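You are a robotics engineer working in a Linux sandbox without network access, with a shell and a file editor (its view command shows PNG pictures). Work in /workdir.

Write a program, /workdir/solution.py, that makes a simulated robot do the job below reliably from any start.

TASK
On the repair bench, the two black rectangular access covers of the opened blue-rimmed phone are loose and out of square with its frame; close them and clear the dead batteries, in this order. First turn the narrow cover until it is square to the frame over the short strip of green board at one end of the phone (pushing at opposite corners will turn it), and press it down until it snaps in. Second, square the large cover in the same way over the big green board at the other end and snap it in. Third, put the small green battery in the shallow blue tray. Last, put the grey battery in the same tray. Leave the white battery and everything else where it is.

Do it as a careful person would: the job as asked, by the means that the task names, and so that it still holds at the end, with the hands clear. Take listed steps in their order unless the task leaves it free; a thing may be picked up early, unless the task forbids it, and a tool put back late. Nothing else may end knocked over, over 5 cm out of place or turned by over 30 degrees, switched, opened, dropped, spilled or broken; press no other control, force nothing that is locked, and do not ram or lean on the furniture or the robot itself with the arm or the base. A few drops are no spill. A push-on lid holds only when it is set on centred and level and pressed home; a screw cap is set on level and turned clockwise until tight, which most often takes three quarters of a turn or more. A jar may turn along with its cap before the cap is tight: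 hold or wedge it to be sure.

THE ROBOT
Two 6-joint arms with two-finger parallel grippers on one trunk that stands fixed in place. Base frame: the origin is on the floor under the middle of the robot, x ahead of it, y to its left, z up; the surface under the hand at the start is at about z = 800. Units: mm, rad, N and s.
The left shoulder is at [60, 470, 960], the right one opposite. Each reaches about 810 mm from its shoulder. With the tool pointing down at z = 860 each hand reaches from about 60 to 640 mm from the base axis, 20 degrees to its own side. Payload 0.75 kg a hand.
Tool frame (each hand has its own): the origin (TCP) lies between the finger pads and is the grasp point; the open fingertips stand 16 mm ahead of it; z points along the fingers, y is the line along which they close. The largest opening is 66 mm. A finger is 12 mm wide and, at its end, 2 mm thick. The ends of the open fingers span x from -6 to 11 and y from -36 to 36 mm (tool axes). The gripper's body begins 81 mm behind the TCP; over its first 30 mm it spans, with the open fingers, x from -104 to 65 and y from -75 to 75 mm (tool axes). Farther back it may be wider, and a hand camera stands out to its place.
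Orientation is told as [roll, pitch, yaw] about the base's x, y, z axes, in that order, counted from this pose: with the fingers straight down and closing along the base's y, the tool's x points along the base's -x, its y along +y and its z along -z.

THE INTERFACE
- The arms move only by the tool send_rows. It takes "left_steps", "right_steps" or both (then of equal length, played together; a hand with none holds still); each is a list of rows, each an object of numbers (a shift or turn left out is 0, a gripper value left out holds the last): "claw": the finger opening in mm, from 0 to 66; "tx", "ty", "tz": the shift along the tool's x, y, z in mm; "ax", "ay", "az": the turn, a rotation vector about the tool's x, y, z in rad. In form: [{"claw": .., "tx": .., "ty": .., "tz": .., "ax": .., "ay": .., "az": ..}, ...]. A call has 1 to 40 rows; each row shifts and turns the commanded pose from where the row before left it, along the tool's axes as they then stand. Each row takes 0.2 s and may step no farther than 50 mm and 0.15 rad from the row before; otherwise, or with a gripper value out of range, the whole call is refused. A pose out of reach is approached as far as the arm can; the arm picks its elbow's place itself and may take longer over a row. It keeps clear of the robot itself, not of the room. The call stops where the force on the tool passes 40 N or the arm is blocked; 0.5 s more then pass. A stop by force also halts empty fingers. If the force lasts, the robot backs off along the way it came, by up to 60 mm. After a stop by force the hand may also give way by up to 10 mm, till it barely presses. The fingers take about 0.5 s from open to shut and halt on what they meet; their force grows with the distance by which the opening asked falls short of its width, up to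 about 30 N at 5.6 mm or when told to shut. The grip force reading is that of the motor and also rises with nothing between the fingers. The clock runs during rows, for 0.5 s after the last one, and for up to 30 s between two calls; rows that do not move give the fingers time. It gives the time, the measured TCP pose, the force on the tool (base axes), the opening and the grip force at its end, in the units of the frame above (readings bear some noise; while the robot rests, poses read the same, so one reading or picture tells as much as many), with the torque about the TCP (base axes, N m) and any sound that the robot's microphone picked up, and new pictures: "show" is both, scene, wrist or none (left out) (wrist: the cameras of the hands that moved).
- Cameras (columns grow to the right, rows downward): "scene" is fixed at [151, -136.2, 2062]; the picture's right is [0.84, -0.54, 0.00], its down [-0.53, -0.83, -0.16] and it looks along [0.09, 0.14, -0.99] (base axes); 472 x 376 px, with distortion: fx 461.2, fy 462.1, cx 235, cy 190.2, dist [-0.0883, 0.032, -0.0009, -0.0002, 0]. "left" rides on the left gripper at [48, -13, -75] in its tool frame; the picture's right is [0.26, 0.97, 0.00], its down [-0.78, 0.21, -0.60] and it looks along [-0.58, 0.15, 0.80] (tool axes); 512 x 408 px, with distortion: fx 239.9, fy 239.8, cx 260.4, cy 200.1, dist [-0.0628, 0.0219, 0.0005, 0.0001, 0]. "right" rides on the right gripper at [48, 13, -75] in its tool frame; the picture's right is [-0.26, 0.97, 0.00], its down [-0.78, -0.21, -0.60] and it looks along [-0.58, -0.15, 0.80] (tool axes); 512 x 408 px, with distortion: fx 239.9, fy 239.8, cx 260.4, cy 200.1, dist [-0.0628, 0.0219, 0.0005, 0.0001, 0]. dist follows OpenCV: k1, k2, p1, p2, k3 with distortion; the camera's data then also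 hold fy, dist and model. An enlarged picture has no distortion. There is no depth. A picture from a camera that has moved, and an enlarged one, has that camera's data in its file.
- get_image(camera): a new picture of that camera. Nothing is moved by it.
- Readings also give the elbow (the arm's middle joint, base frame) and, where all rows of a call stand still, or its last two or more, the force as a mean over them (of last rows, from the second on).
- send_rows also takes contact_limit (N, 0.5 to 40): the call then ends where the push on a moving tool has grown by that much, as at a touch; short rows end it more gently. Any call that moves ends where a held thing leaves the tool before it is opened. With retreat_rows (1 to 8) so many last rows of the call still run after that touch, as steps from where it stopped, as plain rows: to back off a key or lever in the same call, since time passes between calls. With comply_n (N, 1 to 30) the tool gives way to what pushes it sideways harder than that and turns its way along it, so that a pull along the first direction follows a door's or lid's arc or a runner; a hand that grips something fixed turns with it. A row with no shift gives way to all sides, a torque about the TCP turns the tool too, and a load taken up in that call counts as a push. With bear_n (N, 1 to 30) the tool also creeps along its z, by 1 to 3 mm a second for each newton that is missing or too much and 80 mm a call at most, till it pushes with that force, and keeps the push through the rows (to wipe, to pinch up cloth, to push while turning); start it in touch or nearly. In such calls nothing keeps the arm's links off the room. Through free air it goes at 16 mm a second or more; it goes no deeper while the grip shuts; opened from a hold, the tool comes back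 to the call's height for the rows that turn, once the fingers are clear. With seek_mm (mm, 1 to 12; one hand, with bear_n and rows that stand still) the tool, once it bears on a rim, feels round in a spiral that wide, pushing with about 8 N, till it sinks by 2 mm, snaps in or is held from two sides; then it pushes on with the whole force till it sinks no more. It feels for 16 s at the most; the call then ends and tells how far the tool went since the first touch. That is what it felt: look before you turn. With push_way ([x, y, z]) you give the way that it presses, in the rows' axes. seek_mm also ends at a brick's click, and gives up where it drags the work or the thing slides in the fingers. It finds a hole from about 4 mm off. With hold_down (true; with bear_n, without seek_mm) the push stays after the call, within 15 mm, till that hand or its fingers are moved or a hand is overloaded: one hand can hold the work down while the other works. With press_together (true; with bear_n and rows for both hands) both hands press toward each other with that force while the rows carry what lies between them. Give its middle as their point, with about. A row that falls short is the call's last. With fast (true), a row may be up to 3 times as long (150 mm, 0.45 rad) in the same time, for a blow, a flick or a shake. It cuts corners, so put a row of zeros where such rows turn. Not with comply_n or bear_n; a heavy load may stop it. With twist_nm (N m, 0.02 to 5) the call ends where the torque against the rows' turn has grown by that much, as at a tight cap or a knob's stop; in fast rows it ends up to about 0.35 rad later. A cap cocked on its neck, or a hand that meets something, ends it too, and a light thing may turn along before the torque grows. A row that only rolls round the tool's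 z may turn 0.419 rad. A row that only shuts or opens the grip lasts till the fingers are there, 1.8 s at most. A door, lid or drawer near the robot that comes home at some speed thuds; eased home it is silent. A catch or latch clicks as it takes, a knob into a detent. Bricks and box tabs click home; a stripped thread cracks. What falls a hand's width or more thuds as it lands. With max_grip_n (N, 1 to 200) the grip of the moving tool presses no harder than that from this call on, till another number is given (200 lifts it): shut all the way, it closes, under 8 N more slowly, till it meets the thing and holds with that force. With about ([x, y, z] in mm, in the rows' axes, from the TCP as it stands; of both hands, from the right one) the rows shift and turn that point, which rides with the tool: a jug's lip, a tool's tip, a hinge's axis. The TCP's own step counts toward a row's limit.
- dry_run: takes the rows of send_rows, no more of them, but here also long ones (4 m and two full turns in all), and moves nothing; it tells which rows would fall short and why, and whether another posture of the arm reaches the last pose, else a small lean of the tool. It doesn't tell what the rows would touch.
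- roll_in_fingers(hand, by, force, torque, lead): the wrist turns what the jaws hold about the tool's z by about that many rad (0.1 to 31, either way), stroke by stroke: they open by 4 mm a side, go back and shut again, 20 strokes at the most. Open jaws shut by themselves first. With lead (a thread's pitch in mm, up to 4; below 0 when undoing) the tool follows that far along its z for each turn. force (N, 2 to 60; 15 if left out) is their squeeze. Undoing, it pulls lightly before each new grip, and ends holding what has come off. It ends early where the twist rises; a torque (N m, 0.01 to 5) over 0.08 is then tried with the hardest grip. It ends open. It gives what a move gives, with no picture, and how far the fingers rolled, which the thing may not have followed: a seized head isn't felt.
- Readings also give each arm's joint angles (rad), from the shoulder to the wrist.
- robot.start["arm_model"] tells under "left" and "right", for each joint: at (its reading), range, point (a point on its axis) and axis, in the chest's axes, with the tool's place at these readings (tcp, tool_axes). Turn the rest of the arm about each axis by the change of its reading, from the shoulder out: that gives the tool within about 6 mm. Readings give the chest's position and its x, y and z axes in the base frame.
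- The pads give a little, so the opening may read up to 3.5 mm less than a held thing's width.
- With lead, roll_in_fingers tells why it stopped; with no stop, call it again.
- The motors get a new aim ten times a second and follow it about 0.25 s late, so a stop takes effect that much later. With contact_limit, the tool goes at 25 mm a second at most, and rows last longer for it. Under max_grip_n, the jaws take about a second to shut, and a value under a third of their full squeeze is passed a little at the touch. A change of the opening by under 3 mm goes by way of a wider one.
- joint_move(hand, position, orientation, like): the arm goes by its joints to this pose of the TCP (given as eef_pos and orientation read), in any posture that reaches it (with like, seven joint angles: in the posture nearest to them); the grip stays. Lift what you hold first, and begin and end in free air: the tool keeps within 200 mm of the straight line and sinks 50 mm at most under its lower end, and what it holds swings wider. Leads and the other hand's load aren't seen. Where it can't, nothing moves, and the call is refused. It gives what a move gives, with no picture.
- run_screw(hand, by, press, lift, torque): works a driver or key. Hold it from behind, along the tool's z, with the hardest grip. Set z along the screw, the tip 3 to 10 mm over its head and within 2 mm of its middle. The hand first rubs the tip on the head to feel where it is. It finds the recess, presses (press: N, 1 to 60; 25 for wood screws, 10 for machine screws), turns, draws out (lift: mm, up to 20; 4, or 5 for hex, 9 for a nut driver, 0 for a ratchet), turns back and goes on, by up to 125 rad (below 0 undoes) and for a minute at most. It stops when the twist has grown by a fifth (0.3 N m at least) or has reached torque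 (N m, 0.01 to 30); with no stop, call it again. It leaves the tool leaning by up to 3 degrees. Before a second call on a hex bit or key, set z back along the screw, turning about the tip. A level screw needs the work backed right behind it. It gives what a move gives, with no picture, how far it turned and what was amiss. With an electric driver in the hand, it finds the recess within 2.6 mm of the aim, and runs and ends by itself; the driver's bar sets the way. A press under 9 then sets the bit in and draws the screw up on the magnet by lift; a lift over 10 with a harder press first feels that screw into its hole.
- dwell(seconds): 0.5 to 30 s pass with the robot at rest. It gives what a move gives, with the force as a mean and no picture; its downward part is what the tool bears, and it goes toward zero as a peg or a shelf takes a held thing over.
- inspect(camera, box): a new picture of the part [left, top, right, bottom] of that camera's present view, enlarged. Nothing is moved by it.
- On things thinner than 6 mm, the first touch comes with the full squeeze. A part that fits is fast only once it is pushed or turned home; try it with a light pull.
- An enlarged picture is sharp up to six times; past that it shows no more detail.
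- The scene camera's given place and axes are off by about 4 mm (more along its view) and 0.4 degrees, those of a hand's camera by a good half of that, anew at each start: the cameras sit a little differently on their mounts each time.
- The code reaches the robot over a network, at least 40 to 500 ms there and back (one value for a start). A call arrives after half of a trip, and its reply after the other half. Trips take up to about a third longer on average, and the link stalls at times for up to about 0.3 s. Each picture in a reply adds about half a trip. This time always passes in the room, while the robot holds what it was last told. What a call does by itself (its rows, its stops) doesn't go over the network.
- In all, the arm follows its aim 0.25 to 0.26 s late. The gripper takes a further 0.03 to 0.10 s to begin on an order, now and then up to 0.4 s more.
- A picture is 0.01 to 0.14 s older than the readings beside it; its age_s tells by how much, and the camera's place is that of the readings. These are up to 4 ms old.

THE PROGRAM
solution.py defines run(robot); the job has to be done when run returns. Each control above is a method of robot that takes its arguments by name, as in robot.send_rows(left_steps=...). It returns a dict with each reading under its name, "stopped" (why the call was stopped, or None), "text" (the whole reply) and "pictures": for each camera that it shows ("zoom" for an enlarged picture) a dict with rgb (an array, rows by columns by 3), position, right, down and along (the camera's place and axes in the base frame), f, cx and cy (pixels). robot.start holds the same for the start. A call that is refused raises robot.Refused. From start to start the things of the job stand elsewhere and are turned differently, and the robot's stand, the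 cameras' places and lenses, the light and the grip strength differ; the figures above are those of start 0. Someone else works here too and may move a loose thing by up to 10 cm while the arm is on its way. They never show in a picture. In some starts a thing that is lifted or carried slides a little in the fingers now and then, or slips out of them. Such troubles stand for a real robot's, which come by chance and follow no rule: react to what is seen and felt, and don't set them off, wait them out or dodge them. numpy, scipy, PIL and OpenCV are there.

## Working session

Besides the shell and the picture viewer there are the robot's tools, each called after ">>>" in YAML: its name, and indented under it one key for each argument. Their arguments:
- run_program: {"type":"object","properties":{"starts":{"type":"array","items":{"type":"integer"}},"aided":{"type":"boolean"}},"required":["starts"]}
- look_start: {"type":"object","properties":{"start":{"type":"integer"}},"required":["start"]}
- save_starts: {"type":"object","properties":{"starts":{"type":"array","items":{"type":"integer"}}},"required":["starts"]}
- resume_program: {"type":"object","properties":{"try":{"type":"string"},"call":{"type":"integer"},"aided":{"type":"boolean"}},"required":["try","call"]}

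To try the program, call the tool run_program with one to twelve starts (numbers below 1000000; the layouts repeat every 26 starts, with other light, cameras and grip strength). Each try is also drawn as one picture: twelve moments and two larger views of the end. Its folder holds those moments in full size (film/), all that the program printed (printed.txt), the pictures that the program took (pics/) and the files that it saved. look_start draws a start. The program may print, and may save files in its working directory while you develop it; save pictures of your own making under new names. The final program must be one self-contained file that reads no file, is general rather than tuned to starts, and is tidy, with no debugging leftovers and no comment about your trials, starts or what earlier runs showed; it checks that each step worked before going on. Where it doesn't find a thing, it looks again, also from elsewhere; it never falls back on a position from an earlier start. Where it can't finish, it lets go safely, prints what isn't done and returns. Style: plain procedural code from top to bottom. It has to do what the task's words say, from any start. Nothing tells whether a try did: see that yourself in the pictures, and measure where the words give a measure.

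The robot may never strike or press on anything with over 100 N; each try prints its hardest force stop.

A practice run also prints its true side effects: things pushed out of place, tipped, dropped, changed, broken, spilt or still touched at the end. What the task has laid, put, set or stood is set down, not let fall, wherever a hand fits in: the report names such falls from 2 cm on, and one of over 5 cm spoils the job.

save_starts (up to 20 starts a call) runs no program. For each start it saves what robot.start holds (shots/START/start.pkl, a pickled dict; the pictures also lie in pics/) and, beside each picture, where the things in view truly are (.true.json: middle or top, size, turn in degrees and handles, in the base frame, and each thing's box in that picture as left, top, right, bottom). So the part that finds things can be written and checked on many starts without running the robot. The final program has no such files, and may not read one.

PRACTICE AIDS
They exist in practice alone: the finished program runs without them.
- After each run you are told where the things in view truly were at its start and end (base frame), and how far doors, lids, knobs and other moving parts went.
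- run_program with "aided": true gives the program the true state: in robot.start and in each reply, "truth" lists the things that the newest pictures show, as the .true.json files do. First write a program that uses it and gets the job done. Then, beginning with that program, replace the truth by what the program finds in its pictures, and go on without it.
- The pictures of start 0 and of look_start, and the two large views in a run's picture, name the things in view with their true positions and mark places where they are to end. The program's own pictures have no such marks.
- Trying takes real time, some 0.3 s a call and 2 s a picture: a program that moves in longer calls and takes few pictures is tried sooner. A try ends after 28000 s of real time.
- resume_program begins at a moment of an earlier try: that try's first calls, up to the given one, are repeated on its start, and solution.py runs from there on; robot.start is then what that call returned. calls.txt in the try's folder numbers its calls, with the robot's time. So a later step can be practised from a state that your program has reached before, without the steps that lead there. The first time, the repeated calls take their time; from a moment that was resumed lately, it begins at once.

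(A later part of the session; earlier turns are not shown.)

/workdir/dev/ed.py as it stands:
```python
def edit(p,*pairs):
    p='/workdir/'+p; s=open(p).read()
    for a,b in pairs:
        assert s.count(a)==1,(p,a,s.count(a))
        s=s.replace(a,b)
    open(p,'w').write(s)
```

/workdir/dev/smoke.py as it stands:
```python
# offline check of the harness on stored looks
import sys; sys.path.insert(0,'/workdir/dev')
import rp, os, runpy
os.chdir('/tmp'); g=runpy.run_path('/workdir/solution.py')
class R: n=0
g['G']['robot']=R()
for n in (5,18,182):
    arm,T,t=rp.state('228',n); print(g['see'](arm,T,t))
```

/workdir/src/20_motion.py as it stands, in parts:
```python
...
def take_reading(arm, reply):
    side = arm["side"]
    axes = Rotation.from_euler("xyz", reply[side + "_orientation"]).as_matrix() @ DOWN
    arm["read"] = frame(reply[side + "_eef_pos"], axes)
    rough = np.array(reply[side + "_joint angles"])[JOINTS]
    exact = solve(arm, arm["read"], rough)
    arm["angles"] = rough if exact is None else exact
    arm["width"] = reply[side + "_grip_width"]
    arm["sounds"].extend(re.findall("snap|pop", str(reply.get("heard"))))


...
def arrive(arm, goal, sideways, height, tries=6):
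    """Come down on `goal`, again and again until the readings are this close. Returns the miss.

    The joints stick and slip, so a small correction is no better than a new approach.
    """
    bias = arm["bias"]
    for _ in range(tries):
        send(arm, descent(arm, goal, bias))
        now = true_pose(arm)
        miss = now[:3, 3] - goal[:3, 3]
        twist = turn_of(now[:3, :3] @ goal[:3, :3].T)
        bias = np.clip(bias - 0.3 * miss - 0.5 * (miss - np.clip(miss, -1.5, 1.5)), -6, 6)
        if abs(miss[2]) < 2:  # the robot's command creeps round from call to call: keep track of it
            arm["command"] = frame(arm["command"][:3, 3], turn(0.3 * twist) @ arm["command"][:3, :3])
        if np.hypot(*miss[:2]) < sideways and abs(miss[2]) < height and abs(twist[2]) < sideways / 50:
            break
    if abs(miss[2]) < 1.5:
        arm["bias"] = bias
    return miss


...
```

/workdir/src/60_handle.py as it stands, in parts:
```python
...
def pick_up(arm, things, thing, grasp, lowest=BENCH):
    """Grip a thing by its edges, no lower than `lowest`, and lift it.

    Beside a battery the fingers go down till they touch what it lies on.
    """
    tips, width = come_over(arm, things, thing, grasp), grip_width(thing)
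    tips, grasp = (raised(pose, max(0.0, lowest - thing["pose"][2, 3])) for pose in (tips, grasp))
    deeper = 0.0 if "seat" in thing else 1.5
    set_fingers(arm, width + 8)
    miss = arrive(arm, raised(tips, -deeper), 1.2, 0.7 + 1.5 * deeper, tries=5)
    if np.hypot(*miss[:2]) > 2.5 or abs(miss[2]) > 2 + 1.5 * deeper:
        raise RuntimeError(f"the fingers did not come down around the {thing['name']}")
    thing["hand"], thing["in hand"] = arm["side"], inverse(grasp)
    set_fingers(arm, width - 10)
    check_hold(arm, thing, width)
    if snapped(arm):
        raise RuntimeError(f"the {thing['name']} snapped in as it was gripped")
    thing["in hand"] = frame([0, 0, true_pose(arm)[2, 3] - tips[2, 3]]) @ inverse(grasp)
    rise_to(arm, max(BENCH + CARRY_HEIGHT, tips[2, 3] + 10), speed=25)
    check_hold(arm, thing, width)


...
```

```bash
cd /workdir && rm -rf src_old7 && cp -r src src_old7 && python3 - <<'EOF'
import sys
sys.path.insert(0,'dev')
from ed import edit
edit('src/20_motion.py',
("""    arm["width"] = reply[side + "_grip_width"]
""","""    arm["width"], arm["load"] = reply[side + "_grip_width"], reply[side + "_contact_force"][2]
"""),
("""        bias = np.clip(bias - 0.3 * miss - 0.5 * (miss - np.clip(miss, -1.5, 1.5)), -6, 6)
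""","""        borne = arm["load"] > 12 and miss[2] > 0  # the fingers rest on something, and pushing won't take them lower
        bias = np.clip(bias - (0.3 * miss + 0.5 * (miss - np.clip(miss, -1.5, 1.5))) * [1, 1, not borne], -6, 6)
"""),
("""abs(miss[2]) < height and abs(twist[2])""","""abs(miss[2]) < height * (1 + borne / 2) and abs(twist[2])"""),
)
edit('src/60_handle.py',
("abs(miss[2]) > 2 + 1.5 * deeper:","abs(miss[2]) > 2 + 2 * deeper:"),
)
EOF
dev/mk dev/none.py && python3 dev/smoke.py; cat src/30_camera.py src/35_edges.py src/40_things.py src/45_fit.py
```

```text
True
True
True
# ---------------------------------------------------------------- pictures


def camera_pose(picture):
    axes = np.array([picture["right"], picture["down"], picture["along"]], float).T
    return frame(picture["position"], turn(turn_of(axes)))


def project(picture, points):
    """Pixels of points given in the camera's own frame."""
    ray = points[..., :2] / np.maximum(points[..., 2:], 1.0)
    x, y = ray[..., 0], ray[..., 1]
    if picture.get("dist") is not None:
        k1, k2, p1, p2, k3 = picture["dist"]
        r = np.minimum(x * x + y * y, 3.0)
        gain = 1 + r * (k1 + r * (k2 + r * k3))
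        x, y = (x * gain + 2 * p1 * x * y + p2 * (r + 2 * x * x),
                y * gain + 2 * p2 * x * y + p1 * (r + 2 * y * y))
    return np.stack([picture["f"] * x + picture["cx"], picture.get("fy", picture["f"]) * y + picture["cy"]], -1)


def sample(image, pixels):
    """The image's values at a two-dimensional array of pixels."""
    pixels = np.clip(pixels, -1e4, 1e4).astype(np.float32)
    return cv2.remap(image, pixels[..., 0], pixels[..., 1], cv2.INTER_LINEAR, borderMode=cv2.BORDER_REPLICATE)


def plain_view(picture):
    """A view is a picture with its camera's pose, the point about which that may be turned, and a mask."""
    return {"picture": picture, "pose": camera_pose(picture), "pivot": MIDDLE[:3, 3],
            "hidden": np.zeros(picture["rgb"].shape[:2], np.uint8)}


def hiding(view, bodies):
    """The view with all masked that lies behind these sets of points."""
    mask = np.zeros_like(view["hidden"])
    for points in bodies:
        pixels = np.clip(project(view["picture"], apply(inverse(view["pose"]), points)), -3000, 3000)
        cv2.fillConvexPoly(mask, cv2.convexHull(np.round(pixels).astype(np.int32)), 255)
    return dict(view, hidden=view["hidden"] | cv2.dilate(mask, np.ones((5, 5), np.uint8)))


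def in_view(view, points):
    """Which of a two-dimensional array of points (camera frame) can be seen."""
    pixels = project(view["picture"], points)
    inside = np.all((pixels > 3) & (pixels < np.array(view["hidden"].shape[::-1]) - 4), axis=-1)
    return inside & (points[..., 2] > 20) & (sample(view["hidden"], pixels) == 0)


# ---------------------------------------------------------------- edge models
# A model is a table of edge points: x, y, z, the edge's direction (3 columns; the brighter side is on
# its right in a picture), the height of the wall under it and the radius to which that is rounded off.


def outline(x, y, z, length, width, radius, wall=0.0, bulge=0.0, bright=False, pitch=1.5):
    """Edge points of a rounded rectangle; `bright` if it is lighter than what is around it."""
    rows = []
    halves = np.array([length, width]) / 2
    for k in range(4):
        normal, along = about_z(k * np.pi / 2)[:2, 0], about_z(k * np.pi / 2)[:2, 1]
        out, span = halves[k % 2], halves[1 - k % 2] - radius
        count = int(2 * span / pitch)
        for s in ((np.arange(count) + 0.5) / max(count, 1) * 2 - 1) * span:
            rows.append(np.r_[normal * out + along * s, normal])
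        count = int(radius * np.pi / 2 / pitch + 0.5)
        for a in (np.arange(count) + 0.5) / max(count, 1) * np.pi / 2:
            ray = normal * np.cos(a) + along * np.sin(a)
            rows.append(np.r_[normal * (out - radius) + along * span + ray * radius, ray])
    rows = np.array(rows)
    ones = np.ones((len(rows), 1))
    way = rows[:, [3, 2]] * ([1, -1] if bright else [-1, 1])
    return np.hstack([rows[:, :2] + [x, y], z * ones, way, 0 * ones, wall * ones, bulge * ones])


def stroke(corners, pitch=1.5):
    """Edge points along a line through `corners`."""
    rows = []
    for start, end in zip(corners[:-1], corners[1:]):
        way = np.subtract(end, start)
        length = np.linalg.norm(way)
        for s in np.arange(pitch, length - pitch / 2, pitch):
            rows.append(np.r_[start + way * s / length, way / length, 0.0, 0.0])
    return np.array(rows)


def shades(picture, thing):
    """Two grey pictures: one that shows a thing's outline with the shadows taken out, and one for the marks on it."""
    red, green, blue = cv2.split(cv2.GaussianBlur(picture["rgb"].astype(np.float32), (0, 0), 0.7))
    if thing["name"] == "phone":
        return 20 + (70 + 0.3 * red) * np.clip(0.9 - 1.3 * np.log((blue + 8) / (red + 8)), 0, 1), red
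    bluish = np.clip(np.log((blue + 8) / (np.maximum(red, green) + 8)) / 0.35 - 0.2, 0, 1)
    if thing["name"] == "tray":
        return 40 + (65 + 0.3 * green) * (1 - bluish), red
    return blue + (220 - blue) * bluish if thing["base"] == "tray" else red, red


def edge_points(picture, seen, model):
    """Points (camera frame), pixels and pixel normals of a model whose pose in the camera is `seen`."""
    outward = model[:, [4, 3, 5]] * [1, -1, 0]
    sight = model[:, :3] - inverse(seen)[:3, 3]
    slant = np.arctan2(np.sum(sight * outward, axis=1), -sight[:, 2])
    points = model[:, :3] + outward * (model[:, 7] * (np.cos(slant) - 1))[:, None]
    points[:, 2] += model[:, 7] * np.sin(slant) - model[:, 6] * (slant < 0)
    points = apply(seen, points)
    pixels = project(picture, points)
    way = project(picture, points + 0.1 * model[:, 3:6] @ seen[:3, :3].T) - pixels
    return points, pixels, way[:, ::-1] * [-1, 1] / np.maximum(np.linalg.norm(way, axis=1, keepdims=True), 1e-9)


def edge_offsets(image, pixels, normals, reach):
    """For each pixel, how far along its normal the nearest clear edge lies, and how clear it is (0 to 1)."""
    steps = np.arange(-np.ceil(reach) - 1.5, np.ceil(reach) + 1.6, 0.5)
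    line = pixels[:, None] + steps[None, :, None] * normals[:, None]
    side = normals[:, None, ::-1] * [1, -1]
    profile = sum(sample(image, line + s * side) for s in (-1.2, 0.0, 1.2)) / 3
    slope = profile[:, 4:] - profile[:, :-4]
    steps = steps[2:-2]
    contrast = slope / (profile[:, 4:] + profile[:, :-4] + 40)
    peak = (slope[:, 1:-1] >= slope[:, :-2]) & (slope[:, 1:-1] > slope[:, 2:])
    score = peak * np.clip(contrast[:, 1:-1], 0, 0.25) * np.exp(-0.5 * (steps[1:-1] / reach) ** 2)
    row, best = np.arange(len(pixels)), score.argmax(axis=1) + 1
    before, top, after = (slope[row, best + k] for k in (-1, 0, 1))
    offset = steps[best] + 0.25 * np.clip((after - before) / np.maximum(2 * top - before - after, 1e-6), -1, 1)
    return offset, np.clip((contrast[row, best] - 0.025) / 0.06, 0, 1) * (score[row, best - 1] > 0)


# ---------------------------------------------------------------- the things of the job (mm)

BENCH = 800.0
MIDDLE = frame([400.0, 40.0, BENCH])  # of the part of the bench that the hands reach

# One finger, with y counted outward from its face: its outline as the camera sees it, and two hulls.
FINGER_EDGES = [[(-18.3, 3.7, -36.8), (-4.75, 0, 0), (4.75, 0, 0)], [(4.75, 2.77, 0), (11.0, 17.0, -31.8)]]
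FINGER_HULLS = [
    [(-5, 0, 0), (5, 0, 0), (5, 3, 0), (-30, 5, -66), (16, 0, -56), (16, 28, -56), (-30, 40, -66)],
    [(16, 0, -56), (16, 28, -56), (24, 0, -62), (24, 34, -62), (24, 0, -80), (24, 60, -80), (-30, 5, -75), (-30, 60, -75)],
]

# Colours, as the logarithms of green over red and of blue over red.
GREY, GREEN, BLUE, YELLOW, ORANGE = (0, -0.08), (0.22, 0), (0.35, 0.74), (-0.16, -0.65), (-0.32, -0.55)


def eye(x, y, z, radius=1.7):
    return outline(x, y, z, 2 * radius, 2 * radius, radius, bright=True, pitch=min(1.5, 0.75 * radius))


def plate(x, y, z, length, width):
    return outline(x, y, z, length, width, 0, bright=True)


def patch(x, y, z, length, width, colour):
    xs, ys = np.meshgrid(np.linspace(-0.5, 0.5, 7) * length + x, np.linspace(-0.5, 0.5, 7) * width + y)
    return np.stack([xs, ys, np.full_like(xs, z)], -1), colour


def make_thing(name, size, edges, patches=(), **more):
    """A thing's frame has its origin in the middle of its underside."""
    return {"name": name, "size": np.array(size), "model": np.vstack(edges), "patches": patches, "grip": 0.0,
            "floor": [0, 0, size[2]], "base": None, "pose": None, "hand": None, "slid": np.zeros(3), **more}


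def make_battery(name, width, length, colour, **more):
    edges = [outline(0, 0, 4.4, width, length, 1.5, wall=4.0), plate(0.197 * width, -0.308 * length, 4.6, 0.4 * width, 0.158 * length)]
    patches = [patch(0, 0, 4.6, 0.8 * width, 0.6 * length, colour), patch(0, 0.445 * length, 4.6, 0.8 * width, 2, YELLOW)]
    return make_thing(name, (width, length, 4.6), edges, patches, base="tray", bed=3.7, **more)


def make_things():
    rim = outline(0, 0, 4.6, 74, 157, 9, wall=1.4, bulge=2.4, pitch=2.0)
    buttons = (rim[:, 0] > 36) & ((np.abs(rim[:, 1] - 6) < 5.5) | (np.abs(rim[:, 1] - 32.5) < 12))
    rim[buttons, 0] += 0.4
    phone = make_thing(
        "phone", (74, 157, 7),
        [rim, stroke([(29.35, -52, 5.65), (29.35, 17, 5.65)], 3.0),
         eye(-7.4, -23.95, 2.7, 1.1), eye(13.3, -29.0, 2.7, 0.95), eye(-24.75, 6.05, 2.7, 0.95), eye(-2.45, -37.6, 2.7, 0.95)],
        [patch(0, -5, 2.7, 40, 60, GREY), patch(31.5, -18, 5.6, 2, 56, ORANGE)], floor=[0, -5, 2.7])
    narrow = make_thing(
        "narrow cover", (69, 20.6, 3.7),
        [plate(3.0, 2.97, 4.0, 31.5, 6.55), plate(-21.0, 6.5, 4.05, 8.65, 3.15), plate(12.3, -5.4, 3.9, 8.05, 1.8),
         eye(-28.0, -3, 3.8), eye(28.0, -3, 3.8)],
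        base="phone", bed=3.6, seat=frame([0, -66.0, 3.6]), presses=0)
    large = make_thing(
        "large cover", (69, 58, 3.7),
        [plate(17.0, 7.85, 3.8, 15.55, 29.55), plate(-19.5, -7.15, 3.6, 13.3, 20.35), plate(16.9, -14.15, 3.8, 8.65, 3.1),
         eye(-0.05, -1.05, 3.95, 4.6), eye(-0.05, -11.15, 3.95, 4.6), eye(-28.9, 20.95, 3.4), eye(28.9, -25.3, 3.4)],
        base="phone", bed=3.6, seat=frame([0, 47.2, 3.6]), presses=0)
    green = make_battery("green battery", 44, 60, GREEN, slots=[(38.5, 1), (38.5, -1)])
    grey = make_battery("grey battery", 61, 73, GREY, slots=[(23.5, 0), (23.5, 2), (22, 1), (22, -1)], grip=np.pi / 2)
    tray = make_thing(
        "tray", (115, 135, 13), [outline(0, 0, 12.5, 115, 135, 7, wall=10, bulge=0.5, pitch=2.5)],
        [(outline(0, 0, 8, 103, 123, 7)[None, :, :3], BLUE)], floor=[0, 0, 3.7])
    return {"phone": phone, "narrow": narrow, "large": large, "green": green, "grey": grey, "tray": tray}


def corners(thing, pose, inset=0.0):
    """The corners of a thing's box at this pose."""
    size = thing["size"] - [2 * inset, 2 * inset, 0]
    return apply(pose, np.array([(x, y, z) for x in (-0.5, 0.5) for y in (-0.5, 0.5) for z in (0, 1)]) * size)


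def both_fingers(points, width):
    points = np.array(points, float) + [0, width / 2, 0]
    return points * [1, -1, 1], points[::-1]


# ---------------------------------------------------------------- finding things in a view

# Doubts: how far a pose may be off, as three shifts (mm) and three turns (degrees) in base axes.
FIXED = [0.001] * 6
LEVEL = [10, 10, 0.01, 0.01, 0.01, 6]
LOOSE = [5, 5, 4, 6, 6, 6]
HAND_CAMERA = np.array([0.01, 0.01, 5, 3, 3, 0.01])
SCENE_CAMERA = [0.01, 0.01, 5, 0.2, 0.2, 0.01]
# Sweeps: how far off an edge is looked for, round by round (pixels).
NARROW_SWEEP = (3.5, 3, 2.5, 2, 1.5, 1.5)
SWEEP = (7, 5, 4, 3, 2, 2, 1.5)
WIDE_SWEEP = (12, 9) + SWEEP
GLARE = 0.25  # how far bright areas may spread over their edges (pixels)
HALF_TURN = frame([0, 0, 0], about_z(np.pi))


def nudged(pose, change, pivot):
    """`pose` turned about `pivot` and shifted, both in base axes."""
    spin = turn(change[3:])
    return frame(spin @ (pose[:3, 3] - pivot) + pivot + change[:3], spin @ pose[:3, :3])


def colour_error(view, thing, seen):
    """How far the colours of a thing's patches are from the right ones; a hidden patch counts as middling."""
    errors = []
    for points, colour in thing["patches"]:
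        points = apply(seen, points)
        rgb = np.log(sample(view["picture"]["rgb"], project(view["picture"], points))[in_view(view, points)] + 5.0)
        shades = np.outer(np.linspace(0.8, 2, 7), colour)
        errors.append(np.linalg.norm(np.median(rgb[:, 1:] - rgb[:, :1], axis=0) - shades, axis=1).min() if len(rgb) > 12 else 0.25)
    return max(errors, default=0.0)


def fit(view, thing, guess, doubt, camera_doubt, reaches):
    """Adjust a thing's pose, and the camera's, until its model lies on edges at most `reaches` pixels away.

    Tells the share of the model that is "shown", and the share of that which the picture bears out ("match").
    """
    picture = view["picture"]
    images, walled = shades(picture, thing), thing["model"][:, 6] > 0
    doubts = np.r_[camera_doubt[:3], np.radians(camera_doubt[3:]), doubt[:3], np.radians(doubt[3:]), GLARE]
    camera, pose, change = view["pose"], guess, np.zeros(13)
    for reach in reaches:
        points, pixels, normals = edge_points(picture, inverse(camera) @ pose, thing["model"])
        visible = in_view(view, points[None])[0]
        offset, clear = np.where(walled, *(edge_offsets(image, pixels + change[12] * normals, normals, reach) for image in images))
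        pull = np.stack([np.sum((project(picture, points + axis / 100) - pixels) * normals, 1) * 100 for axis in camera[:3, :3]], 1)
        points = apply(camera, points)
        slope = np.column_stack([-pull, np.cross(pull, points - view["pivot"]),
                                 pull, np.cross(points - guess[:3, 3], pull), np.ones(len(pull))])
        step = np.zeros(13)
        for scale in (reach, reach / 2, reach / 3, reach / 3):
            robust = slope.T * clear * visible / reach ** 2 / (1 + ((offset - slope @ step) / scale) ** 2) ** 2
            step = np.linalg.solve(robust @ slope + np.diag(doubts ** -2), robust @ offset - change / doubts ** 2)
        change += step
        camera, pose = nudged(view["pose"], change[:6], view["pivot"]), nudged(guess, change[6:12], guess[:3, 3])
    match = np.sum(visible & (clear > 0.3) & (np.abs(offset) < 0.7 * reach)) / max(visible.sum(), 12)
    return {"camera": camera, "pose": pose, "shown": visible.mean(), "match": match,
            "colour": colour_error(view, thing, inverse(camera) @ pose)}


def merit(result):
    return result["match"] + 0.5 * result["shown"] - 0.5 * max(0.0, result["colour"] - 0.25)


def search(view, thing, guess, radius, degrees, cell, count=1):
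    """The likeliest poses of a thing in the plane of `guess`, at most this far from it, best first."""
    picture, model = view["picture"], thing["model"]
    model = model[::max(1, len(model) // 90)]
    inner, edge = int(radius / cell), int(np.hypot(model[:, 0], model[:, 1]).max() / cell) + 2
    ticks = np.arange(-inner - edge, inner + edge + 1) * cell
    grid = np.stack(np.broadcast_arrays(ticks[None, :], ticks[:, None], np.median(model[:, 2])), -1)
    points = apply(inverse(view["pose"]) @ guess, grid)
    plan = cv2.GaussianBlur(np.log(sample(shades(picture, thing)[0], project(picture, points)) + 20), (0, 0), 0.6)
    along_y, along_x = np.gradient(plan)
    strength, known = np.hypot(along_x, along_y), in_view(view, points)
    maps = []
    for angle in np.arange(24) * np.pi / 12:
        agree = (along_x * np.cos(angle) + along_y * np.sin(angle)) / (strength + 1e-6)
        score = np.clip(agree * 5 - 4, 0, 1) * np.clip(strength / 0.07, 0, 1)
        score = cv2.GaussianBlur(cv2.dilate(score.astype(np.float32), np.ones((2, 2), np.uint8)), (0, 0), 0.8)
        maps.append(np.where(known, score, 0.3).astype(np.float32))
    side, steps = 2 * inner + 1, int(np.radians(degrees) * edge / 1.5)
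    yaws = np.arange(-steps, steps + 1) * 1.5 / edge
    scores = np.zeros((len(yaws), side, side), np.float32)
    for total, yaw in zip(scores, yaws):
        cells = np.ceil(model[:, :2] @ about_z(yaw)[:2, :2].T / cell).astype(int) + edge
        ways = np.round((np.arctan2(-model[:, 3], model[:, 4]) + yaw) * 12 / np.pi).astype(int) % 24
        for (column, row), way in zip(cells, ways):
            total += maps[way][row:row + side, column:column + side]
    best, best_yaw, poses = scores.max(axis=0), scores.argmax(axis=0), []
    while len(poses) < count and best.max() > 0:
        row, column = np.unravel_index(best.argmax(), best.shape)
        poses.append(guess @ frame([(column - inner) * cell, (row - inner) * cell, 0], about_z(yaws[best_yaw[row, column]])))
        cv2.circle(best, (int(column), int(row)), 8, -1, -1)
    return poses
```

```bash
cd /workdir && cat src/50_look.py; cat dev/lg dev/sum; cat dev/mk
```

```text
def credible(result):
    """The less of a thing is shown, the better that part has to match."""
    return result["match"] > max(0.62, 0.92 - 0.6 * result["shown"]) and result["shown"] > 0.14 and result["colour"] < 0.55


def best_fit(view, thing, guesses, doubt, camera_doubt, reaches):
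    results = [fit(view, thing, guess, doubt, camera_doubt, reaches) for guess in guesses]
    return max(filter(credible, results), key=merit, default=None)


def sure(result, match):
    return result is not None and result["match"] > match


def telling(result):
    """Whether a fit is good and full enough to tell the camera's height and tilt by itself."""
    return sure(result, 0.88) and result["shown"] > 0.4


def better(near, far, margin=0.1):
    """A fit near the expected place gives way only to a clearly better one elsewhere."""
    return far if far and (not near or merit(far) > merit(near) + margin) else near


def both_ways(guesses):
    return guesses + [guess @ HALF_TURN for guess in guesses]


def find_anywhere(view, thing, middle, radius, camera_doubt, reaches):
    """The best fit of a thing that lies on the bench within `radius` of `middle`, or None."""
    guesses = search(view, thing, at_height(levelled(middle), BENCH), radius, 90, 2.0, 5)
    return best_fit(view, thing, both_ways(guesses), LEVEL, camera_doubt, reaches)


def find_level(view, thing, camera_doubt):
    """The fit of a thing on the bench, near its last place or farther off; it also corrects the camera's pose."""
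    last = at_height(levelled(thing["pose"]), BENCH)
    found = best_fit(view, thing, [last], LEVEL, camera_doubt, WIDE_SWEEP)
    if not sure(found, 0.93):
        found = better(found, best_fit(view, thing, [last], LEVEL, camera_doubt, NARROW_SWEEP), 0.03)
        found = better(found, best_fit(view, thing, search(view, thing, last, 22, 12, 1.5, 3), LEVEL, camera_doubt, SWEEP), 0.03)
    for up in (-5, 5):
        if not telling(found):
            other = dict(view, pose=raised(view["pose"], up), pivot=view["pivot"] + [0, 0, up])
            free = best_fit(other, thing, search(other, thing, last, 22, 12, 1.5, 2), LEVEL, HAND_CAMERA, SWEEP)
            found = better(found, free if telling(free) or not found and sure(free, 0.75) else None, 0.03)
    if not sure(found, 0.8):
        far = find_anywhere(view, thing, last, 130, camera_doubt, WIDE_SWEEP)
        found = better(found, far if sure(far, 0.8) and far["shown"] > 0.55 else None)
    return found


def lying_flat(thing, pose, base):
    """The pose of a thing if it lay flat at that place: inside its base, on the base's rim or on the bench."""
    within, half = inverse(base["pose"]) @ pose, base["size"][:2] / 2
    if np.all(np.abs(corners(thing, within, 2)[:, :2]) < half - 1):
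        return at_height(levelled(pose), BENCH + thing["bed"])
    return at_height(levelled(pose), BENCH + base["size"][2] * np.all(np.abs(within[:2, 3]) < half))


def find_loose(view, thing, base):
    """The fit of a thing that is held, or that lies in or on its base in any way."""
    found = None
    if thing["pose"] is not None:
        guesses = [guess for up in (0, -3.5, 3.5) for guess in search(view, thing, raised(thing["pose"], up), 8, 10, 0.8)]
        found = best_fit(view, thing, guesses, LOOSE, FIXED, NARROW_SWEEP)
    if not thing["hand"] and not sure(found, 0.8):
        guesses = [guess for up in (2, 7) for guess in search(view, thing, raised(base["pose"], up), 120, 180, 1.3, 3)]
        found = better(found, best_fit(view, thing, both_ways(guesses), LOOSE, FIXED, SWEEP))
    if not found:
        return None
    # Height and tilt are hard to see: unless the picture clearly differs, they are taken as expected.
    expected = thing["pose"] if thing["hand"] else lying_flat(thing, found["pose"], base)
    off = inverse(expected) @ found["pose"]
    if abs(off[2, 3] - 0.5) < 3 and tilt_of(off) < 0.08:
        return better(best_fit(view, thing, [expected @ at_height(levelled(off), 0)], LEVEL, FIXED, NARROW_SWEEP), found, 0.18)
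    return found


# ---------------------------------------------------------------- looking

LOOK_HEIGHT = 60.0  # of the fingertips over the bench


def measure_tips(arm, picture):
    """Find the open fingertips in a hand camera's picture: this fixes where they are for that camera."""
    edges = [stroke(finger, 1.0) for edge in FINGER_EDGES for finger in both_fingers(edge, arm["width"])]
    fingers, view = make_thing("fingers", (0, 0, 0), edges), plain_view(picture)
    guesses = [arm["read"] @ TIP @ frame(shift) for shift in np.vstack([np.zeros(3), 3 * np.eye(3), -3 * np.eye(3)])]
    best = best_fit(view, fingers, guesses, [4, 4, 4, 0.1, 0.1, 0.1], FIXED, WIDE_SWEEP)
    if best:
        arm["tip"] = inverse(arm["read"]) @ best["pose"]


def hand_picture(arm):
    return arm["robot"].get_image(camera=arm["side"])["pictures"][arm["side"]]


def hand_view(arm):
    tips, view = true_pose(arm), plain_view(hand_picture(arm))
    view.update(pose=tips @ inverse(arm["read"] @ arm["tip"]) @ view["pose"], pivot=tips[:3, 3])
    return hiding(view, [apply(tips, finger) for hull in FINGER_HULLS for finger in both_fingers(hull, arm["width"])])


def scene_view(robot):
    """An enlarged picture of the bench within the hands' reach."""
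    camera = robot.start["pictures"]["scene"]
    area = apply(MIDDLE, [(x, y, 0) for x in (-230, 230) for y in (-340, 360)])
    pixels = project(camera, apply(inverse(camera_pose(camera)), area))
    box = np.r_[np.maximum(pixels.min(axis=0), 0), np.minimum(pixels.max(axis=0), camera["rgb"].shape[1::-1])]
    return plain_view(robot.inspect(camera="scene", box=[int(value) for value in box])["pictures"]["zoom"])


def is_over(thing, base, margin=0.0):
    return np.all(np.abs(apply(inverse(base["pose"]), thing["pose"][:3, 3])[:2]) < base["size"][:2] / 2 + margin)


def rides_on(thing, base):
    """Whether a thing has to be looked for together with its base: unless it lies flat on the bench, it has."""
    if thing["hand"] or thing["pose"] is None:
        return True
    return is_over(thing, base, 45.0 if thing["pose"][2, 3] > BENCH + 1 else 0.0)


def see(arm, things, thing):
    """Measure a thing from where the hand is, with the phone or tray that it is on or over. False if it isn't seen.

    What lies on the bench gives the camera's true height and tilt, and so the arm's error,
    which changes only as the arm's posture does.
    """
    view = hand_view(arm)
    base = things[thing["base"]] if thing["base"] and rides_on(thing, things[thing["base"]]) else thing
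    riders = [other for other in things.values() if other["base"] == base["name"] and rides_on(other, base)]
    if thing["hand"]:
        thing["pose"] = true_pose(arm) @ thing["in hand"]
    known = [rider for rider in riders if rider["pose"] is not None]
    doubt = HAND_CAMERA * min(1.0, 0.1 + 0.5 * np.abs(arm["angles"] - arm["seen at"])[:5].max())
    found = find_level(hiding(view, [corners(rider, rider["pose"], 0.0 if rider["hand"] else 1.5) for rider in known]), base, doubt)
    if not found:
        return False
    if telling(found):
        arm["seen at"] = arm["angles"]
    tips = found["camera"] @ inverse(view["pose"]) @ true_pose(arm)
    note_error(arm, tips)
    for rider in known:
        rider["pose"] = tips @ rider["in hand"] if rider["hand"] else found["pose"] @ inverse(base["pose"]) @ rider["pose"]
    base["pose"], view["pose"] = found["pose"], found["camera"]
    for rider in riders:
        if rider is thing or rider["pose"] is None:
            found = find_loose(view, rider, base)
            if found:
                rider["pose"] = found["pose"]
            elif rider is thing:
                return False
    if thing["hand"]:
        thing["in hand"] = inverse(tips) @ thing["pose"]
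    return True


def must_see(arm, things, thing):
    if not see(arm, things, thing):
        raise RuntimeError(f"lost sight of the {thing['name']}")


def withdraw(arm, height=LOOK_HEIGHT):
    """Lift the hand to this height over the bench, at first straight up, and only then open it."""
    now = true_pose(arm)
    if now[2, 3] < BENCH + 25:
        move(arm, raised(now, 18))
    if now[2, 3] < BENCH + height - 15:
        move(arm, within_reach(arm, at_height(now, BENCH + height)), speed=120, claw=WIDE)


def park(arm):
    """Take the hand out of the way and out of the fixed camera's view of the bench."""
    place = np.array([340.0, np.copysign(420.0, arm["shoulder"][1]), BENCH + 220])
    if np.linalg.norm(true_pose(arm)[:3, 3] - place) > 40:
        withdraw(arm)
        move(arm, pointing_down(place, 0.0), speed=200, claw=WIDE)


def clear_way(arms, arm):
    for other in arms:
        if other is not arm:
            park(other)


def survey(arms, things, arm=None):
    """Look over the whole bench with the fixed camera, or with this arm's."""
    clear_way(arms, arm)
    if arm:
        withdraw(arm)
        move(arm, pointing_down([380.0, np.copysign(110.0, arm["shoulder"][1]), BENCH + 230], 0.0), speed=200, claw=WIDE)
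    view = hand_view(arm) if arm else scene_view(arms[0]["robot"])
    for key in ("phone", "tray", "green", "grey"):
        found = find_anywhere(view, things[key], MIDDLE, 380, HAND_CAMERA if arm else SCENE_CAMERA, SWEEP if arm else NARROW_SWEEP)
        if found and (not arm or sure(found, 0.75) and found["colour"] < 0.3):
            things[key]["pose"] = found["pose"]
    things["narrow"]["pose"] = things["large"]["pose"] = None


def hover(arms, pose, height):
    """Bring the nearer hand over this pose, square to it; returns its arm."""
    arm = min(arms, key=lambda arm: bearing(arm, pose[:3, 3])[0])
    clear_way(arms, arm)
    outward = bearing(arm, pose[:3, 3])[1]
    yaw = outward + wrap(2 * (yaw_of(pose) - outward)) / 2
    withdraw(arm)
    move(arm, within_reach(arm, pointing_down(np.r_[pose[:2, 3], BENCH + height], yaw)), speed=160, claw=WIDE)
    return arm


def look_over(arms, things, thing):
    """Find a thing from above; if it isn't where it was, or its base is unknown, search with each camera in turn."""
    base = things.get(thing["base"], thing)
    for round_, looker in enumerate([None, None, *arms]):
        if round_ > 0:
            survey(arms, things, looker)
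        if base["pose"] is not None:
            for height in (LOOK_HEIGHT, 2.2 * LOOK_HEIGHT):
                if see(hover(arms, (base if thing["pose"] is None else thing)["pose"], height), things, thing):
                    return
    raise RuntimeError(f"cannot find the {(base if base['pose'] is None else thing)['name']}")


#!/bin/bash
# usage: lg start [from_call to_call] -> newest log of that start
cat $(ls -d /workdir/runs/*_start$1 | tail -1)/log.txt | sed 's/  */ /g; s/\. / /g; s/\.\]/]/g; s/\[ /[/g; s/array//g; s/\.,/,/g; s/ -0 / 0 /g; s/ -0 / 0 /g; s/ 0 0 0 / 0 /; s/\/1\.00\//\/1\//g; s/stopped in row/row/; s/; the commanded.*//' | awk -v a=${2:-0} -v b=${3:-9999} '$1 ~ /^[0-9]+$/ {n=$1} n>=a && n<=b' | cut -c1-${W:-140} | sed ${E:-'s/.err.\[.*//'} | grep -v '^ STOP'
#!/bin/bash
# summary of the newest runs of these starts
for s in "$@"; do echo "--- $s"; W=170 E='s/x/x/' dev/lg $s | grep -E "^moves|^END|SETBACK|move off|NOT SEEN|push home|slide|FOOL|survey|width|press (12|20)|pop" ; W=170 dev/lg $s | grep arrive | awk '{printf "%s ",substr($2,2)} END {print ""}'; done
#!/bin/bash
cd /workdir; cat src/*.py dev/h.py $1 > solution.py; python3 -m py_compile solution.py
```

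>>> run_program:
  starts: [461,455,441,442,443,444,445,446]

```text
start 461: the program ran to its end; ended at 291 s after 146 calls; force stops 0; side effects: none; picture: runs/049_start461/film.png
truly, at the start (base frame, mm): blue opened phone middle [442.0, -73.0, 804.0], turned -18.0 degrees; old green battery middle [291.0, 15.0, 802.0], turned 139.0 degrees; shallow blue tray middle [454.0, 120.0, 806.0], turned -109.0 degrees; worn grey battery middle [340.0, 294.0, 802.0], turned 138.0 degrees; speaker cover middle [427.0, -120.0, 806.0], turned -53.0 degrees; board cover middle [475.0, -27.0, 809.0], turned 47.0 degrees; long tweezers middle [639.0, -103.0, 807.0], turned -88.0 degrees; new white battery middle [600.0, -220.0, 806.0], turned -90.0 degrees; brass precision screwdriver middle [635.0, -79.0, 809.0], turned -94.0 degrees; full glue tube middle [648.0, -155.0, 812.0], turned -90.0 degrees; work board middle [665.0, -50.0, 802.0], turned -90.0 degrees; blue back cover middle [645.0, 100.0, 805.0], turned -93.0 degrees; board brush middle [620.0, 355.0, 807.0], turned -90.0 degrees; replacement display middle [640.0, -315.0, 801.0], turned -90.0 degrees
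truly, at the end (base frame, mm): blue opened phone middle [434.0, -77.0, 804.0], turned -17.0 degrees; old green battery middle [418.0, 132.0, 806.0], turned 162.0 degrees; shallow blue tray middle [454.0, 120.0, 806.0], turned -109.0 degrees; worn grey battery middle [475.0, 113.0, 806.0], turned 161.0 degrees; red probe lead middle [498.0, 609.0, 802.0]; black probe lead middle [526.0, 610.0, 802.0]; speaker cover middle [414.0, -140.0, 805.0], turned -17.0 degrees; silver phone middle [640.0, -405.0, 804.0], turned -87.0 degrees; board brush middle [620.0, 355.0, 807.0], turned -90.0 degrees; tool drawer middle [437.0, 511.0, 669.0], slid to 0.0 (shut 0.0, open 340.0); replacement display middle [640.0, -315.0, 801.0], turned -90.0 degrees; blue cleaning cloth middle [644.0, -518.0, 801.0]; new white battery middle [600.0, -220.0, 806.0], turned -90.0 degrees
truly, parts that move: tool drawer slides from 0 (shut) to 340 (open) mm: 0 at the start, 0 to 0 on the way, 0 at the end; tare key slides from 0 (shut) to 2 (open) mm: -0 at the start, -0 to -0 on the way, -0 at the end; display drawer slides from 0 (shut) to 340 (open) mm: 0 at the start, 0 to 0 on the way, 0 at the end
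All done.

start 455: the program ran to its end; ended at 251 s after 118 calls; force stops 0; side effects: none; picture: runs/049_start455/film.png
truly, at the start (base frame, mm): blue opened phone middle [392.0, -126.0, 804.0], turned -160.0 degrees; old green battery middle [270.0, 44.0, 802.0], turned 155.0 degrees; shallow blue tray middle [397.0, 82.0, 806.0], turned -164.0 degrees; worn grey battery middle [317.0, 238.0, 802.0], turned -42.0 degrees; speaker cover middle [375.0, -80.0, 806.0], turned 165.0 degrees; board cover middle [395.0, -183.0, 809.0], turned -94.0 degrees; board brush middle [570.0, 305.0, 807.0], turned -90.0 degrees; blue back cover middle [595.0, 50.0, 805.0], turned -93.0 degrees; iron cord middle [657.0, 203.0, 807.0]; long tweezers middle [589.0, -153.0, 807.0], turned -88.0 degrees; brass precision screwdriver middle [585.0, -129.0, 809.0], turned -94.0 degrees; new white battery middle [550.0, -270.0, 806.0], turned -90.0 degrees; charging port board middle [710.0, 50.0, 805.0], turned -90.0 degrees; red probe lead middle [448.0, 559.0, 802.0]; full glue tube middle [598.0, -205.0, 812.0], turned -90.0 degrees; tool drawer middle [387.0, 461.0, 669.0], slid to 0.0 (shut 0.0, open 340.0)
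truly, at the end (base frame, mm): blue opened phone middle [391.0, -126.0, 804.0], turned -160.0 degrees; old green battery middle [381.0, 31.0, 806.0], turned 106.0 degrees; shallow blue tray middle [370.0, 67.0, 806.0], turned -164.0 degrees; worn grey battery middle [364.0, 88.0, 806.0], turned -74.0 degrees; red probe lead middle [448.0, 559.0, 802.0]; black probe lead middle [476.0, 560.0, 802.0]; board brush middle [570.0, 305.0, 807.0], turned -90.0 degrees; silver phone middle [590.0, -455.0, 804.0], turned -87.0 degrees; board cover middle [407.0, -171.0, 805.0], turned -160.0 degrees; new white battery middle [550.0, -270.0, 806.0], turned -90.0 degrees; replacement display middle [590.0, -365.0, 801.0], turned -90.0 degrees; tool drawer middle [387.0, 461.0, 669.0], slid to 0.0 (shut 0.0, open 340.0); blue cleaning cloth middle [594.0, -568.0, 801.0]; full glue tube middle [598.0, -205.0, 812.0], turned -90.0 degrees; red probe middle [691.0, 495.0, 805.0], turned 90.0 degrees; black probe middle [691.0, 525.0, 805.0], turned 90.0 degrees
truly, parts that move: tool drawer slides from 0 (shut) to 340 (open) mm: 0 at the start, 0 to 0 on the way, 0 at the end; multimeter dial turns from 0 (shut) to 60 (open) degrees: 0 at the start, 0 to 0 on the way, 0 at the end; display drawer slides from 0 (shut) to 340 (open) mm: 0 at the start, 0 to 0 on the way, 0 at the end
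Setback: the tray has moved.
All done.

start 441: the program ran to its end; ended at 229 s after 120 calls; force stops 0; side effects: none; picture: runs/049_start441/film.png
truly, at the start (base frame, mm): blue opened phone middle [436.0, -137.0, 804.0], turned -117.0 degrees; old green battery middle [330.0, 38.0, 802.0], turned -165.0 degrees; shallow blue tray middle [547.0, 195.0, 806.0], turned -3.0 degrees; worn grey battery middle [386.0, 223.0, 802.0], turned 47.0 degrees; speaker cover middle [392.0, -115.0, 806.0], turned -151.0 degrees; board cover middle [477.0, -176.0, 809.0], turned -51.0 degrees; long tweezers middle [689.0, -153.0, 807.0], turned -88.0 degrees; brass precision screwdriver middle [685.0, -129.0, 809.0], turned -94.0 degrees; new white battery middle [650.0, -270.0, 806.0], turned -90.0 degrees; blue back cover middle [695.0, 50.0, 805.0], turned -93.0 degrees; work board middle [715.0, -100.0, 802.0], turned -90.0 degrees; full glue tube middle [698.0, -205.0, 812.0], turned -90.0 degrees
truly, at the end (base frame, mm): blue opened phone middle [435.0, -136.0, 804.0], turned -117.0 degrees; old green battery middle [552.0, 233.0, 806.0], turned -94.0 degrees; shallow blue tray middle [550.0, 195.0, 806.0], turned -4.0 degrees; worn grey battery middle [549.0, 172.0, 806.0], turned 86.0 degrees; red probe lead middle [548.0, 559.0, 802.0]; black probe lead middle [576.0, 560.0, 802.0]; board cover middle [477.0, -158.0, 805.0], turned -117.0 degrees; speaker cover middle [376.0, -107.0, 805.0], turned -117.0 degrees; new white battery middle [650.0, -270.0, 806.0], turned -90.0 degrees; silver phone middle [690.0, -455.0, 804.0], turned -87.0 degrees; board brush middle [670.0, 305.0, 807.0], turned -90.0 degrees; replacement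 display middle [690.0, -365.0, 801.0], turned -90.0 degrees
truly, parts that move: tool drawer slides from 0 (shut) to 340 (open) mm: 0 at the start, 0 to 0 on the way, 0 at the end; soldering station key slides from 0 (shut) to 2 (open) mm: -0 at the start, -0 to -0 on the way, -0 at the end
All done.

start 442: the program ran to its end; ended at 354 s after 145 calls; force stops 0; side effects: none; picture: runs/049_start442/film.png
truly, at the start (base frame, mm): blue opened phone middle [371.0, -143.0, 804.0], turned -90.0 degrees; old green battery middle [284.0, -15.0, 802.0], turned -110.0 degrees; shallow blue tray middle [463.0, 74.0, 806.0], turned -174.0 degrees; worn grey battery middle [320.0, 174.0, 802.0], turned -10.0 degrees; speaker cover middle [322.0, -144.0, 806.0], turned -124.0 degrees; board cover middle [425.0, -159.0, 809.0], turned -24.0 degrees; long tweezers middle [639.0, -203.0, 807.0], turned -88.0 degrees; blue back cover middle [645.0, 0.0, 805.0], turned -93.0 degrees; brass precision screwdriver middle [635.0, -179.0, 809.0], turned -94.0 degrees; work board middle [665.0, -150.0, 802.0], turned -90.0 degrees; new white battery middle [600.0, -320.0, 806.0], turned -90.0 degrees; full glue tube middle [648.0, -255.0, 812.0], turned -90.0 degrees
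truly, at the end (base frame, mm): blue opened phone middle [369.0, -144.0, 804.0], turned -90.0 degrees; old green battery middle [459.0, 110.0, 806.0], turned -85.0 degrees; shallow blue tray middle [463.0, 73.0, 806.0], turned -174.0 degrees; worn grey battery middle [464.0, 51.0, 806.0], turned 6.0 degrees; red probe lead middle [498.0, 509.0, 802.0]; black probe lead middle [526.0, 510.0, 802.0]; speaker cover middle [303.0, -144.0, 805.0], turned -89.0 degrees; new white battery middle [600.0, -320.0, 806.0], turned -90.0 degrees; board cover middle [416.0, -144.0, 805.0], turned -90.0 degrees; tool drawer middle [437.0, 411.0, 669.0], slid to 0.0 (shut 0.0, open 340.0); replacement display middle [640.0, -415.0, 801.0], turned -90.0 degrees; silver phone middle [640.0, -505.0, 804.0], turned -87.0 degrees; board brush middle [620.0, 255.0, 807.0], turned -90.0 degrees; full glue tube middle [648.0, -255.0, 812.0], turned -90.0 degrees; long tweezers middle [639.0, -203.0, 807.0], turned -88.0 degrees; blue cleaning cloth middle [644.0, -618.0, 801.0]
truly, parts that move: tool drawer slides from 0 (shut) to 340 (open) mm: 0 at the start, 0 to 0 on the way, 0 at the end; display drawer slides from 0 (shut) to 340 (open) mm: 0 at the start, 0 to 0 on the way, 0 at the end
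Setback: the right hand stopped in row 8 (right hand): the held thing left the tool.
Setback: the left hand stopped in row 6 (left hand): the held thing left the tool.
All done.

start 443: the program ran to its end; ended at 246 s after 123 calls; force stops 0; side effects: none; picture: runs/049_start443/film.png
truly, at the start (base frame, mm): blue opened phone middle [460.0, -101.0, 804.0], turned 18.0 degrees; old green battery middle [345.0, 51.0, 802.0], turned -1.0 degrees; shallow blue tray middle [513.0, 109.0, 806.0], turned -94.0 degrees; worn grey battery middle [356.0, 205.0, 802.0], turned -135.0 degrees; board cover middle [458.0, -44.0, 809.0], turned 84.0 degrees; speaker cover middle [476.0, -147.0, 806.0], turned -16.0 degrees; long tweezers middle [689.0, -153.0, 807.0], turned -88.0 degrees; new white battery middle [650.0, -270.0, 806.0], turned -90.0 degrees; brass precision screwdriver middle [685.0, -129.0, 809.0], turned -94.0 degrees; full glue tube middle [698.0, -205.0, 812.0], turned -90.0 degrees; work board middle [715.0, -100.0, 802.0], turned -90.0 degrees; blue back cover middle [695.0, 50.0, 805.0], turned -93.0 degrees
truly, at the end (base frame, mm): blue opened phone middle [458.0, -102.0, 804.0], turned 18.0 degrees; old green battery middle [476.0, 111.0, 806.0], turned -5.0 degrees; shallow blue tray middle [513.0, 109.0, 806.0], turned -94.0 degrees; worn grey battery middle [535.0, 106.0, 806.0], turned -5.0 degrees; speaker cover middle [479.0, -165.0, 805.0], turned 18.0 degrees; new white battery middle [650.0, -270.0, 806.0], turned -90.0 degrees; silver phone middle [690.0, -455.0, 804.0], turned -87.0 degrees; replacement display middle [690.0, -365.0, 801.0], turned -90.0 degrees; board cover middle [443.0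, -57.0, 805.0], turned 18.0 degrees
truly, parts that move: tool drawer slides from 0 (shut) to 340 (open) mm: 0 at the start, 0 to 0 on the way, 0 at the end
All done.

start 444: the program ran to its end; ended at 265 s after 138 calls; force stops 0; side effects: none; picture: runs/049_start444/film.png
truly, at the start (base frame, mm): blue opened phone middle [435.0, -120.0, 804.0], turned -133.0 degrees; old green battery middle [326.0, 135.0, 802.0], turned -164.0 degrees; shallow blue tray middle [463.0, 123.0, 806.0], turned -82.0 degrees; worn grey battery middle [368.0, 240.0, 802.0], turned -92.0 degrees; speaker cover middle [399.0, -87.0, 806.0], turned -168.0 degrees; board cover middle [464.0, -169.0, 809.0], turned -67.0 degrees; long tweezers middle [639.0, -153.0, 807.0], turned -88.0 degrees; brass precision screwdriver middle [635.0, -129.0, 809.0], turned -94.0 degrees; new white battery middle [600.0, -270.0, 806.0], turned -90.0 degrees; work board middle [665.0, -100.0, 802.0], turned -90.0 degrees; full glue tube middle [648.0, -205.0, 812.0], turned -90.0 degrees; blue back cover middle [645.0, 50.0, 805.0], turned -93.0 degrees; board brush middle [620.0, 305.0, 807.0], turned -90.0 degrees; red probe lead middle [498.0, 559.0, 802.0]
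truly, at the end (base frame, mm): blue opened phone middle [434.0, -116.0, 804.0], turned -131.0 degrees; old green battery middle [423.0, 122.0, 806.0], turned -172.0 degrees; shallow blue tray middle [463.0, 126.0, 806.0], turned -82.0 degrees; worn grey battery middle [485.0, 126.0, 806.0], turned -82.0 degrees; red probe lead middle [498.0, 559.0, 802.0]; black probe lead middle [526.0, 560.0, 802.0]; new white battery middle [600.0, -270.0, 806.0], turned -90.0 degrees; silver phone middle [640.0, -455.0, 804.0], turned -87.0 degrees; board cover middle [470.0, -148.0, 805.0], turned -131.0 degrees; board brush middle [620.0, 305.0, 807.0], turned -90.0 degrees; replacement display middle [640.0, -365.0, 801.0], turned -90.0 degrees; blue cleaning cloth middle [644.0, -568.0, 801.0]; speaker cover middle [384.0, -73.0, 805.0], turned -131.0 degrees; full glue tube middle [648.0, -205.0, 812.0], turned -90.0 degrees; multimeter dial middle [702.0, 600.0, 835.0], turned to 0.0 degrees (shut 0.0, open 60.0)
truly, parts that move: tool drawer slides from 0 (shut) to 340 (open) mm: 0 at the start, 0 to 0 on the way, 0 at the end; multimeter dial turns from 0 (shut) to 60 (open) degrees: 0 at the start, 0 to 0 on the way, 0 at the end
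All done.

start 445: the program ran to its end; ended at 326 s after 147 calls; force stops 0; side effects: none; picture: runs/049_start445/film.png
truly, at the start (base frame, mm): blue opened phone middle [416.0, -117.0, 804.0], turned 94.0 degrees; old green battery middle [304.0, -14.0, 802.0], turned 174.0 degrees; shallow blue tray middle [460.0, 50.0, 806.0], turned -174.0 degrees; worn grey battery middle [329.0, 256.0, 802.0], turned -41.0 degrees; board cover middle [361.0, -104.0, 809.0], turned 160.0 degrees; speaker cover middle [465.0, -113.0, 806.0], turned 59.0 degrees; long tweezers middle [639.0, -153.0, 807.0], turned -88.0 degrees; new white battery middle [600.0, -270.0, 806.0], turned -90.0 degrees; brass precision screwdriver middle [635.0, -129.0, 809.0], turned -94.0 degrees; full glue tube middle [648.0, -205.0, 812.0], turned -90.0 degrees; blue back cover middle [645.0, 50.0, 805.0], turned -93.0 degrees; board brush middle [620.0, 305.0, 807.0], turned -90.0 degrees; work board middle [665.0, -100.0, 802.0], turned -90.0 degrees; iron cord middle [707.0, 203.0, 807.0]
truly, at the end (base frame, mm): blue opened phone middle [414.0, -121.0, 804.0], turned 97.0 degrees; old green battery middle [456.0, 87.0, 806.0], turned -84.0 degrees; shallow blue tray middle [460.0, 50.0, 806.0], turned -174.0 degrees; worn grey battery middle [461.0, 24.0, 806.0], turned 6.0 degrees; red probe lead middle [498.0, 559.0, 802.0]; black probe lead middle [526.0, 560.0, 802.0]; board cover middle [367.0, -127.0, 805.0], turned 98.0 degrees; new white battery middle [600.0, -270.0, 806.0], turned -90.0 degrees; silver phone middle [640.0, -455.0, 804.0], turned -87.0 degrees; replacement display middle [640.0, -365.0, 801.0], turned -90.0 degrees;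 board brush middle [620.0, 305.0, 807.0], turned -90.0 degrees; speaker cover middle [480.0, -112.0, 805.0], turned 97.0 degrees; blue cleaning cloth middle [644.0, -568.0, 801.0]; full glue tube middle [648.0, -205.0, 812.0], turned -90.0 degrees
truly, parts that move: tool drawer slides from 0 (shut) to 340 (open) mm: 0 at the start, 0 to 0 on the way, 0 at the end
All done.

start 446: the program ran to its end; ended at 286 s after 120 calls; force stops 0; side effects: none; picture: runs/049_start446/film.png
truly, at the start (base frame, mm): blue opened phone middle [431.0, -85.0, 804.0], turned 26.0 degrees; old green battery middle [295.0, 14.0, 802.0], turned -110.0 degrees; shallow blue tray middle [478.0, 106.0, 806.0], turned 2.0 degrees; worn grey battery middle [284.0, 209.0, 802.0], turned 39.0 degrees; speaker cover middle [453.0, -128.0, 806.0], turned -8.0 degrees; board cover middle [421.0, -29.0, 809.0], turned 92.0 degrees; new white battery middle [600.0, -220.0, 806.0], turned -90.0 degrees; long tweezers middle [639.0, -103.0, 807.0], turned -88.0 degrees; full glue tube middle [648.0, -155.0, 812.0], turned -90.0 degrees; brass precision screwdriver middle [635.0, -79.0, 809.0], turned -94.0 degrees; work board middle [665.0, -50.0, 802.0], turned -90.0 degrees; replacement display middle [640.0, -315.0, 801.0], turned -90.0 degrees; blue back cover middle [645.0, 100.0, 805.0], turned -93.0 degrees; board brush middle [620.0, 355.0, 807.0], turned -90.0 degrees; orange opening pick middle [749.0, -107.0, 804.0], turned -70.0 degrees
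truly, at the end (base frame, mm): blue opened phone middle [429.0, -87.0, 804.0], turned 26.0 degrees; old green battery middle [454.0, 130.0, 806.0], turned -87.0 degrees; shallow blue tray middle [452.0, 167.0, 806.0], turned 3.0 degrees; worn grey battery middle [451.0, 189.0, 806.0], turned 93.0 degrees; red probe lead middle [498.0, 609.0, 802.0]; black probe lead middle [526.0, 610.0, 802.0]; board brush middle [620.0, 355.0, 807.0], turned -90.0 degrees; speaker cover middle [458.0, -146.0, 805.0], turned 26.0 degrees; silver phone middle [640.0, -405.0, 804.0], turned -87.0 degrees; tool drawer middle [437.0, 511.0, 669.0], slid to 0.0 (shut 0.0, open 340.0); replacement display middle [640.0, -315.0, 801.0], turned -90.0 degrees; blue cleaning cloth middle [644.0, -518.0, 801.0]; new white battery middle [600.0, -220.0, 806.0], turned -90.0 degrees; board cover middle [408.0, -44.0, 805.0], turned 26.0 degrees
truly, parts that move: tool drawer slides from 0 (shut) to 340 (open) mm: 0 at the start, 0 to 0 on the way, 0 at the end
Setback: the tray has moved.
All done.
```

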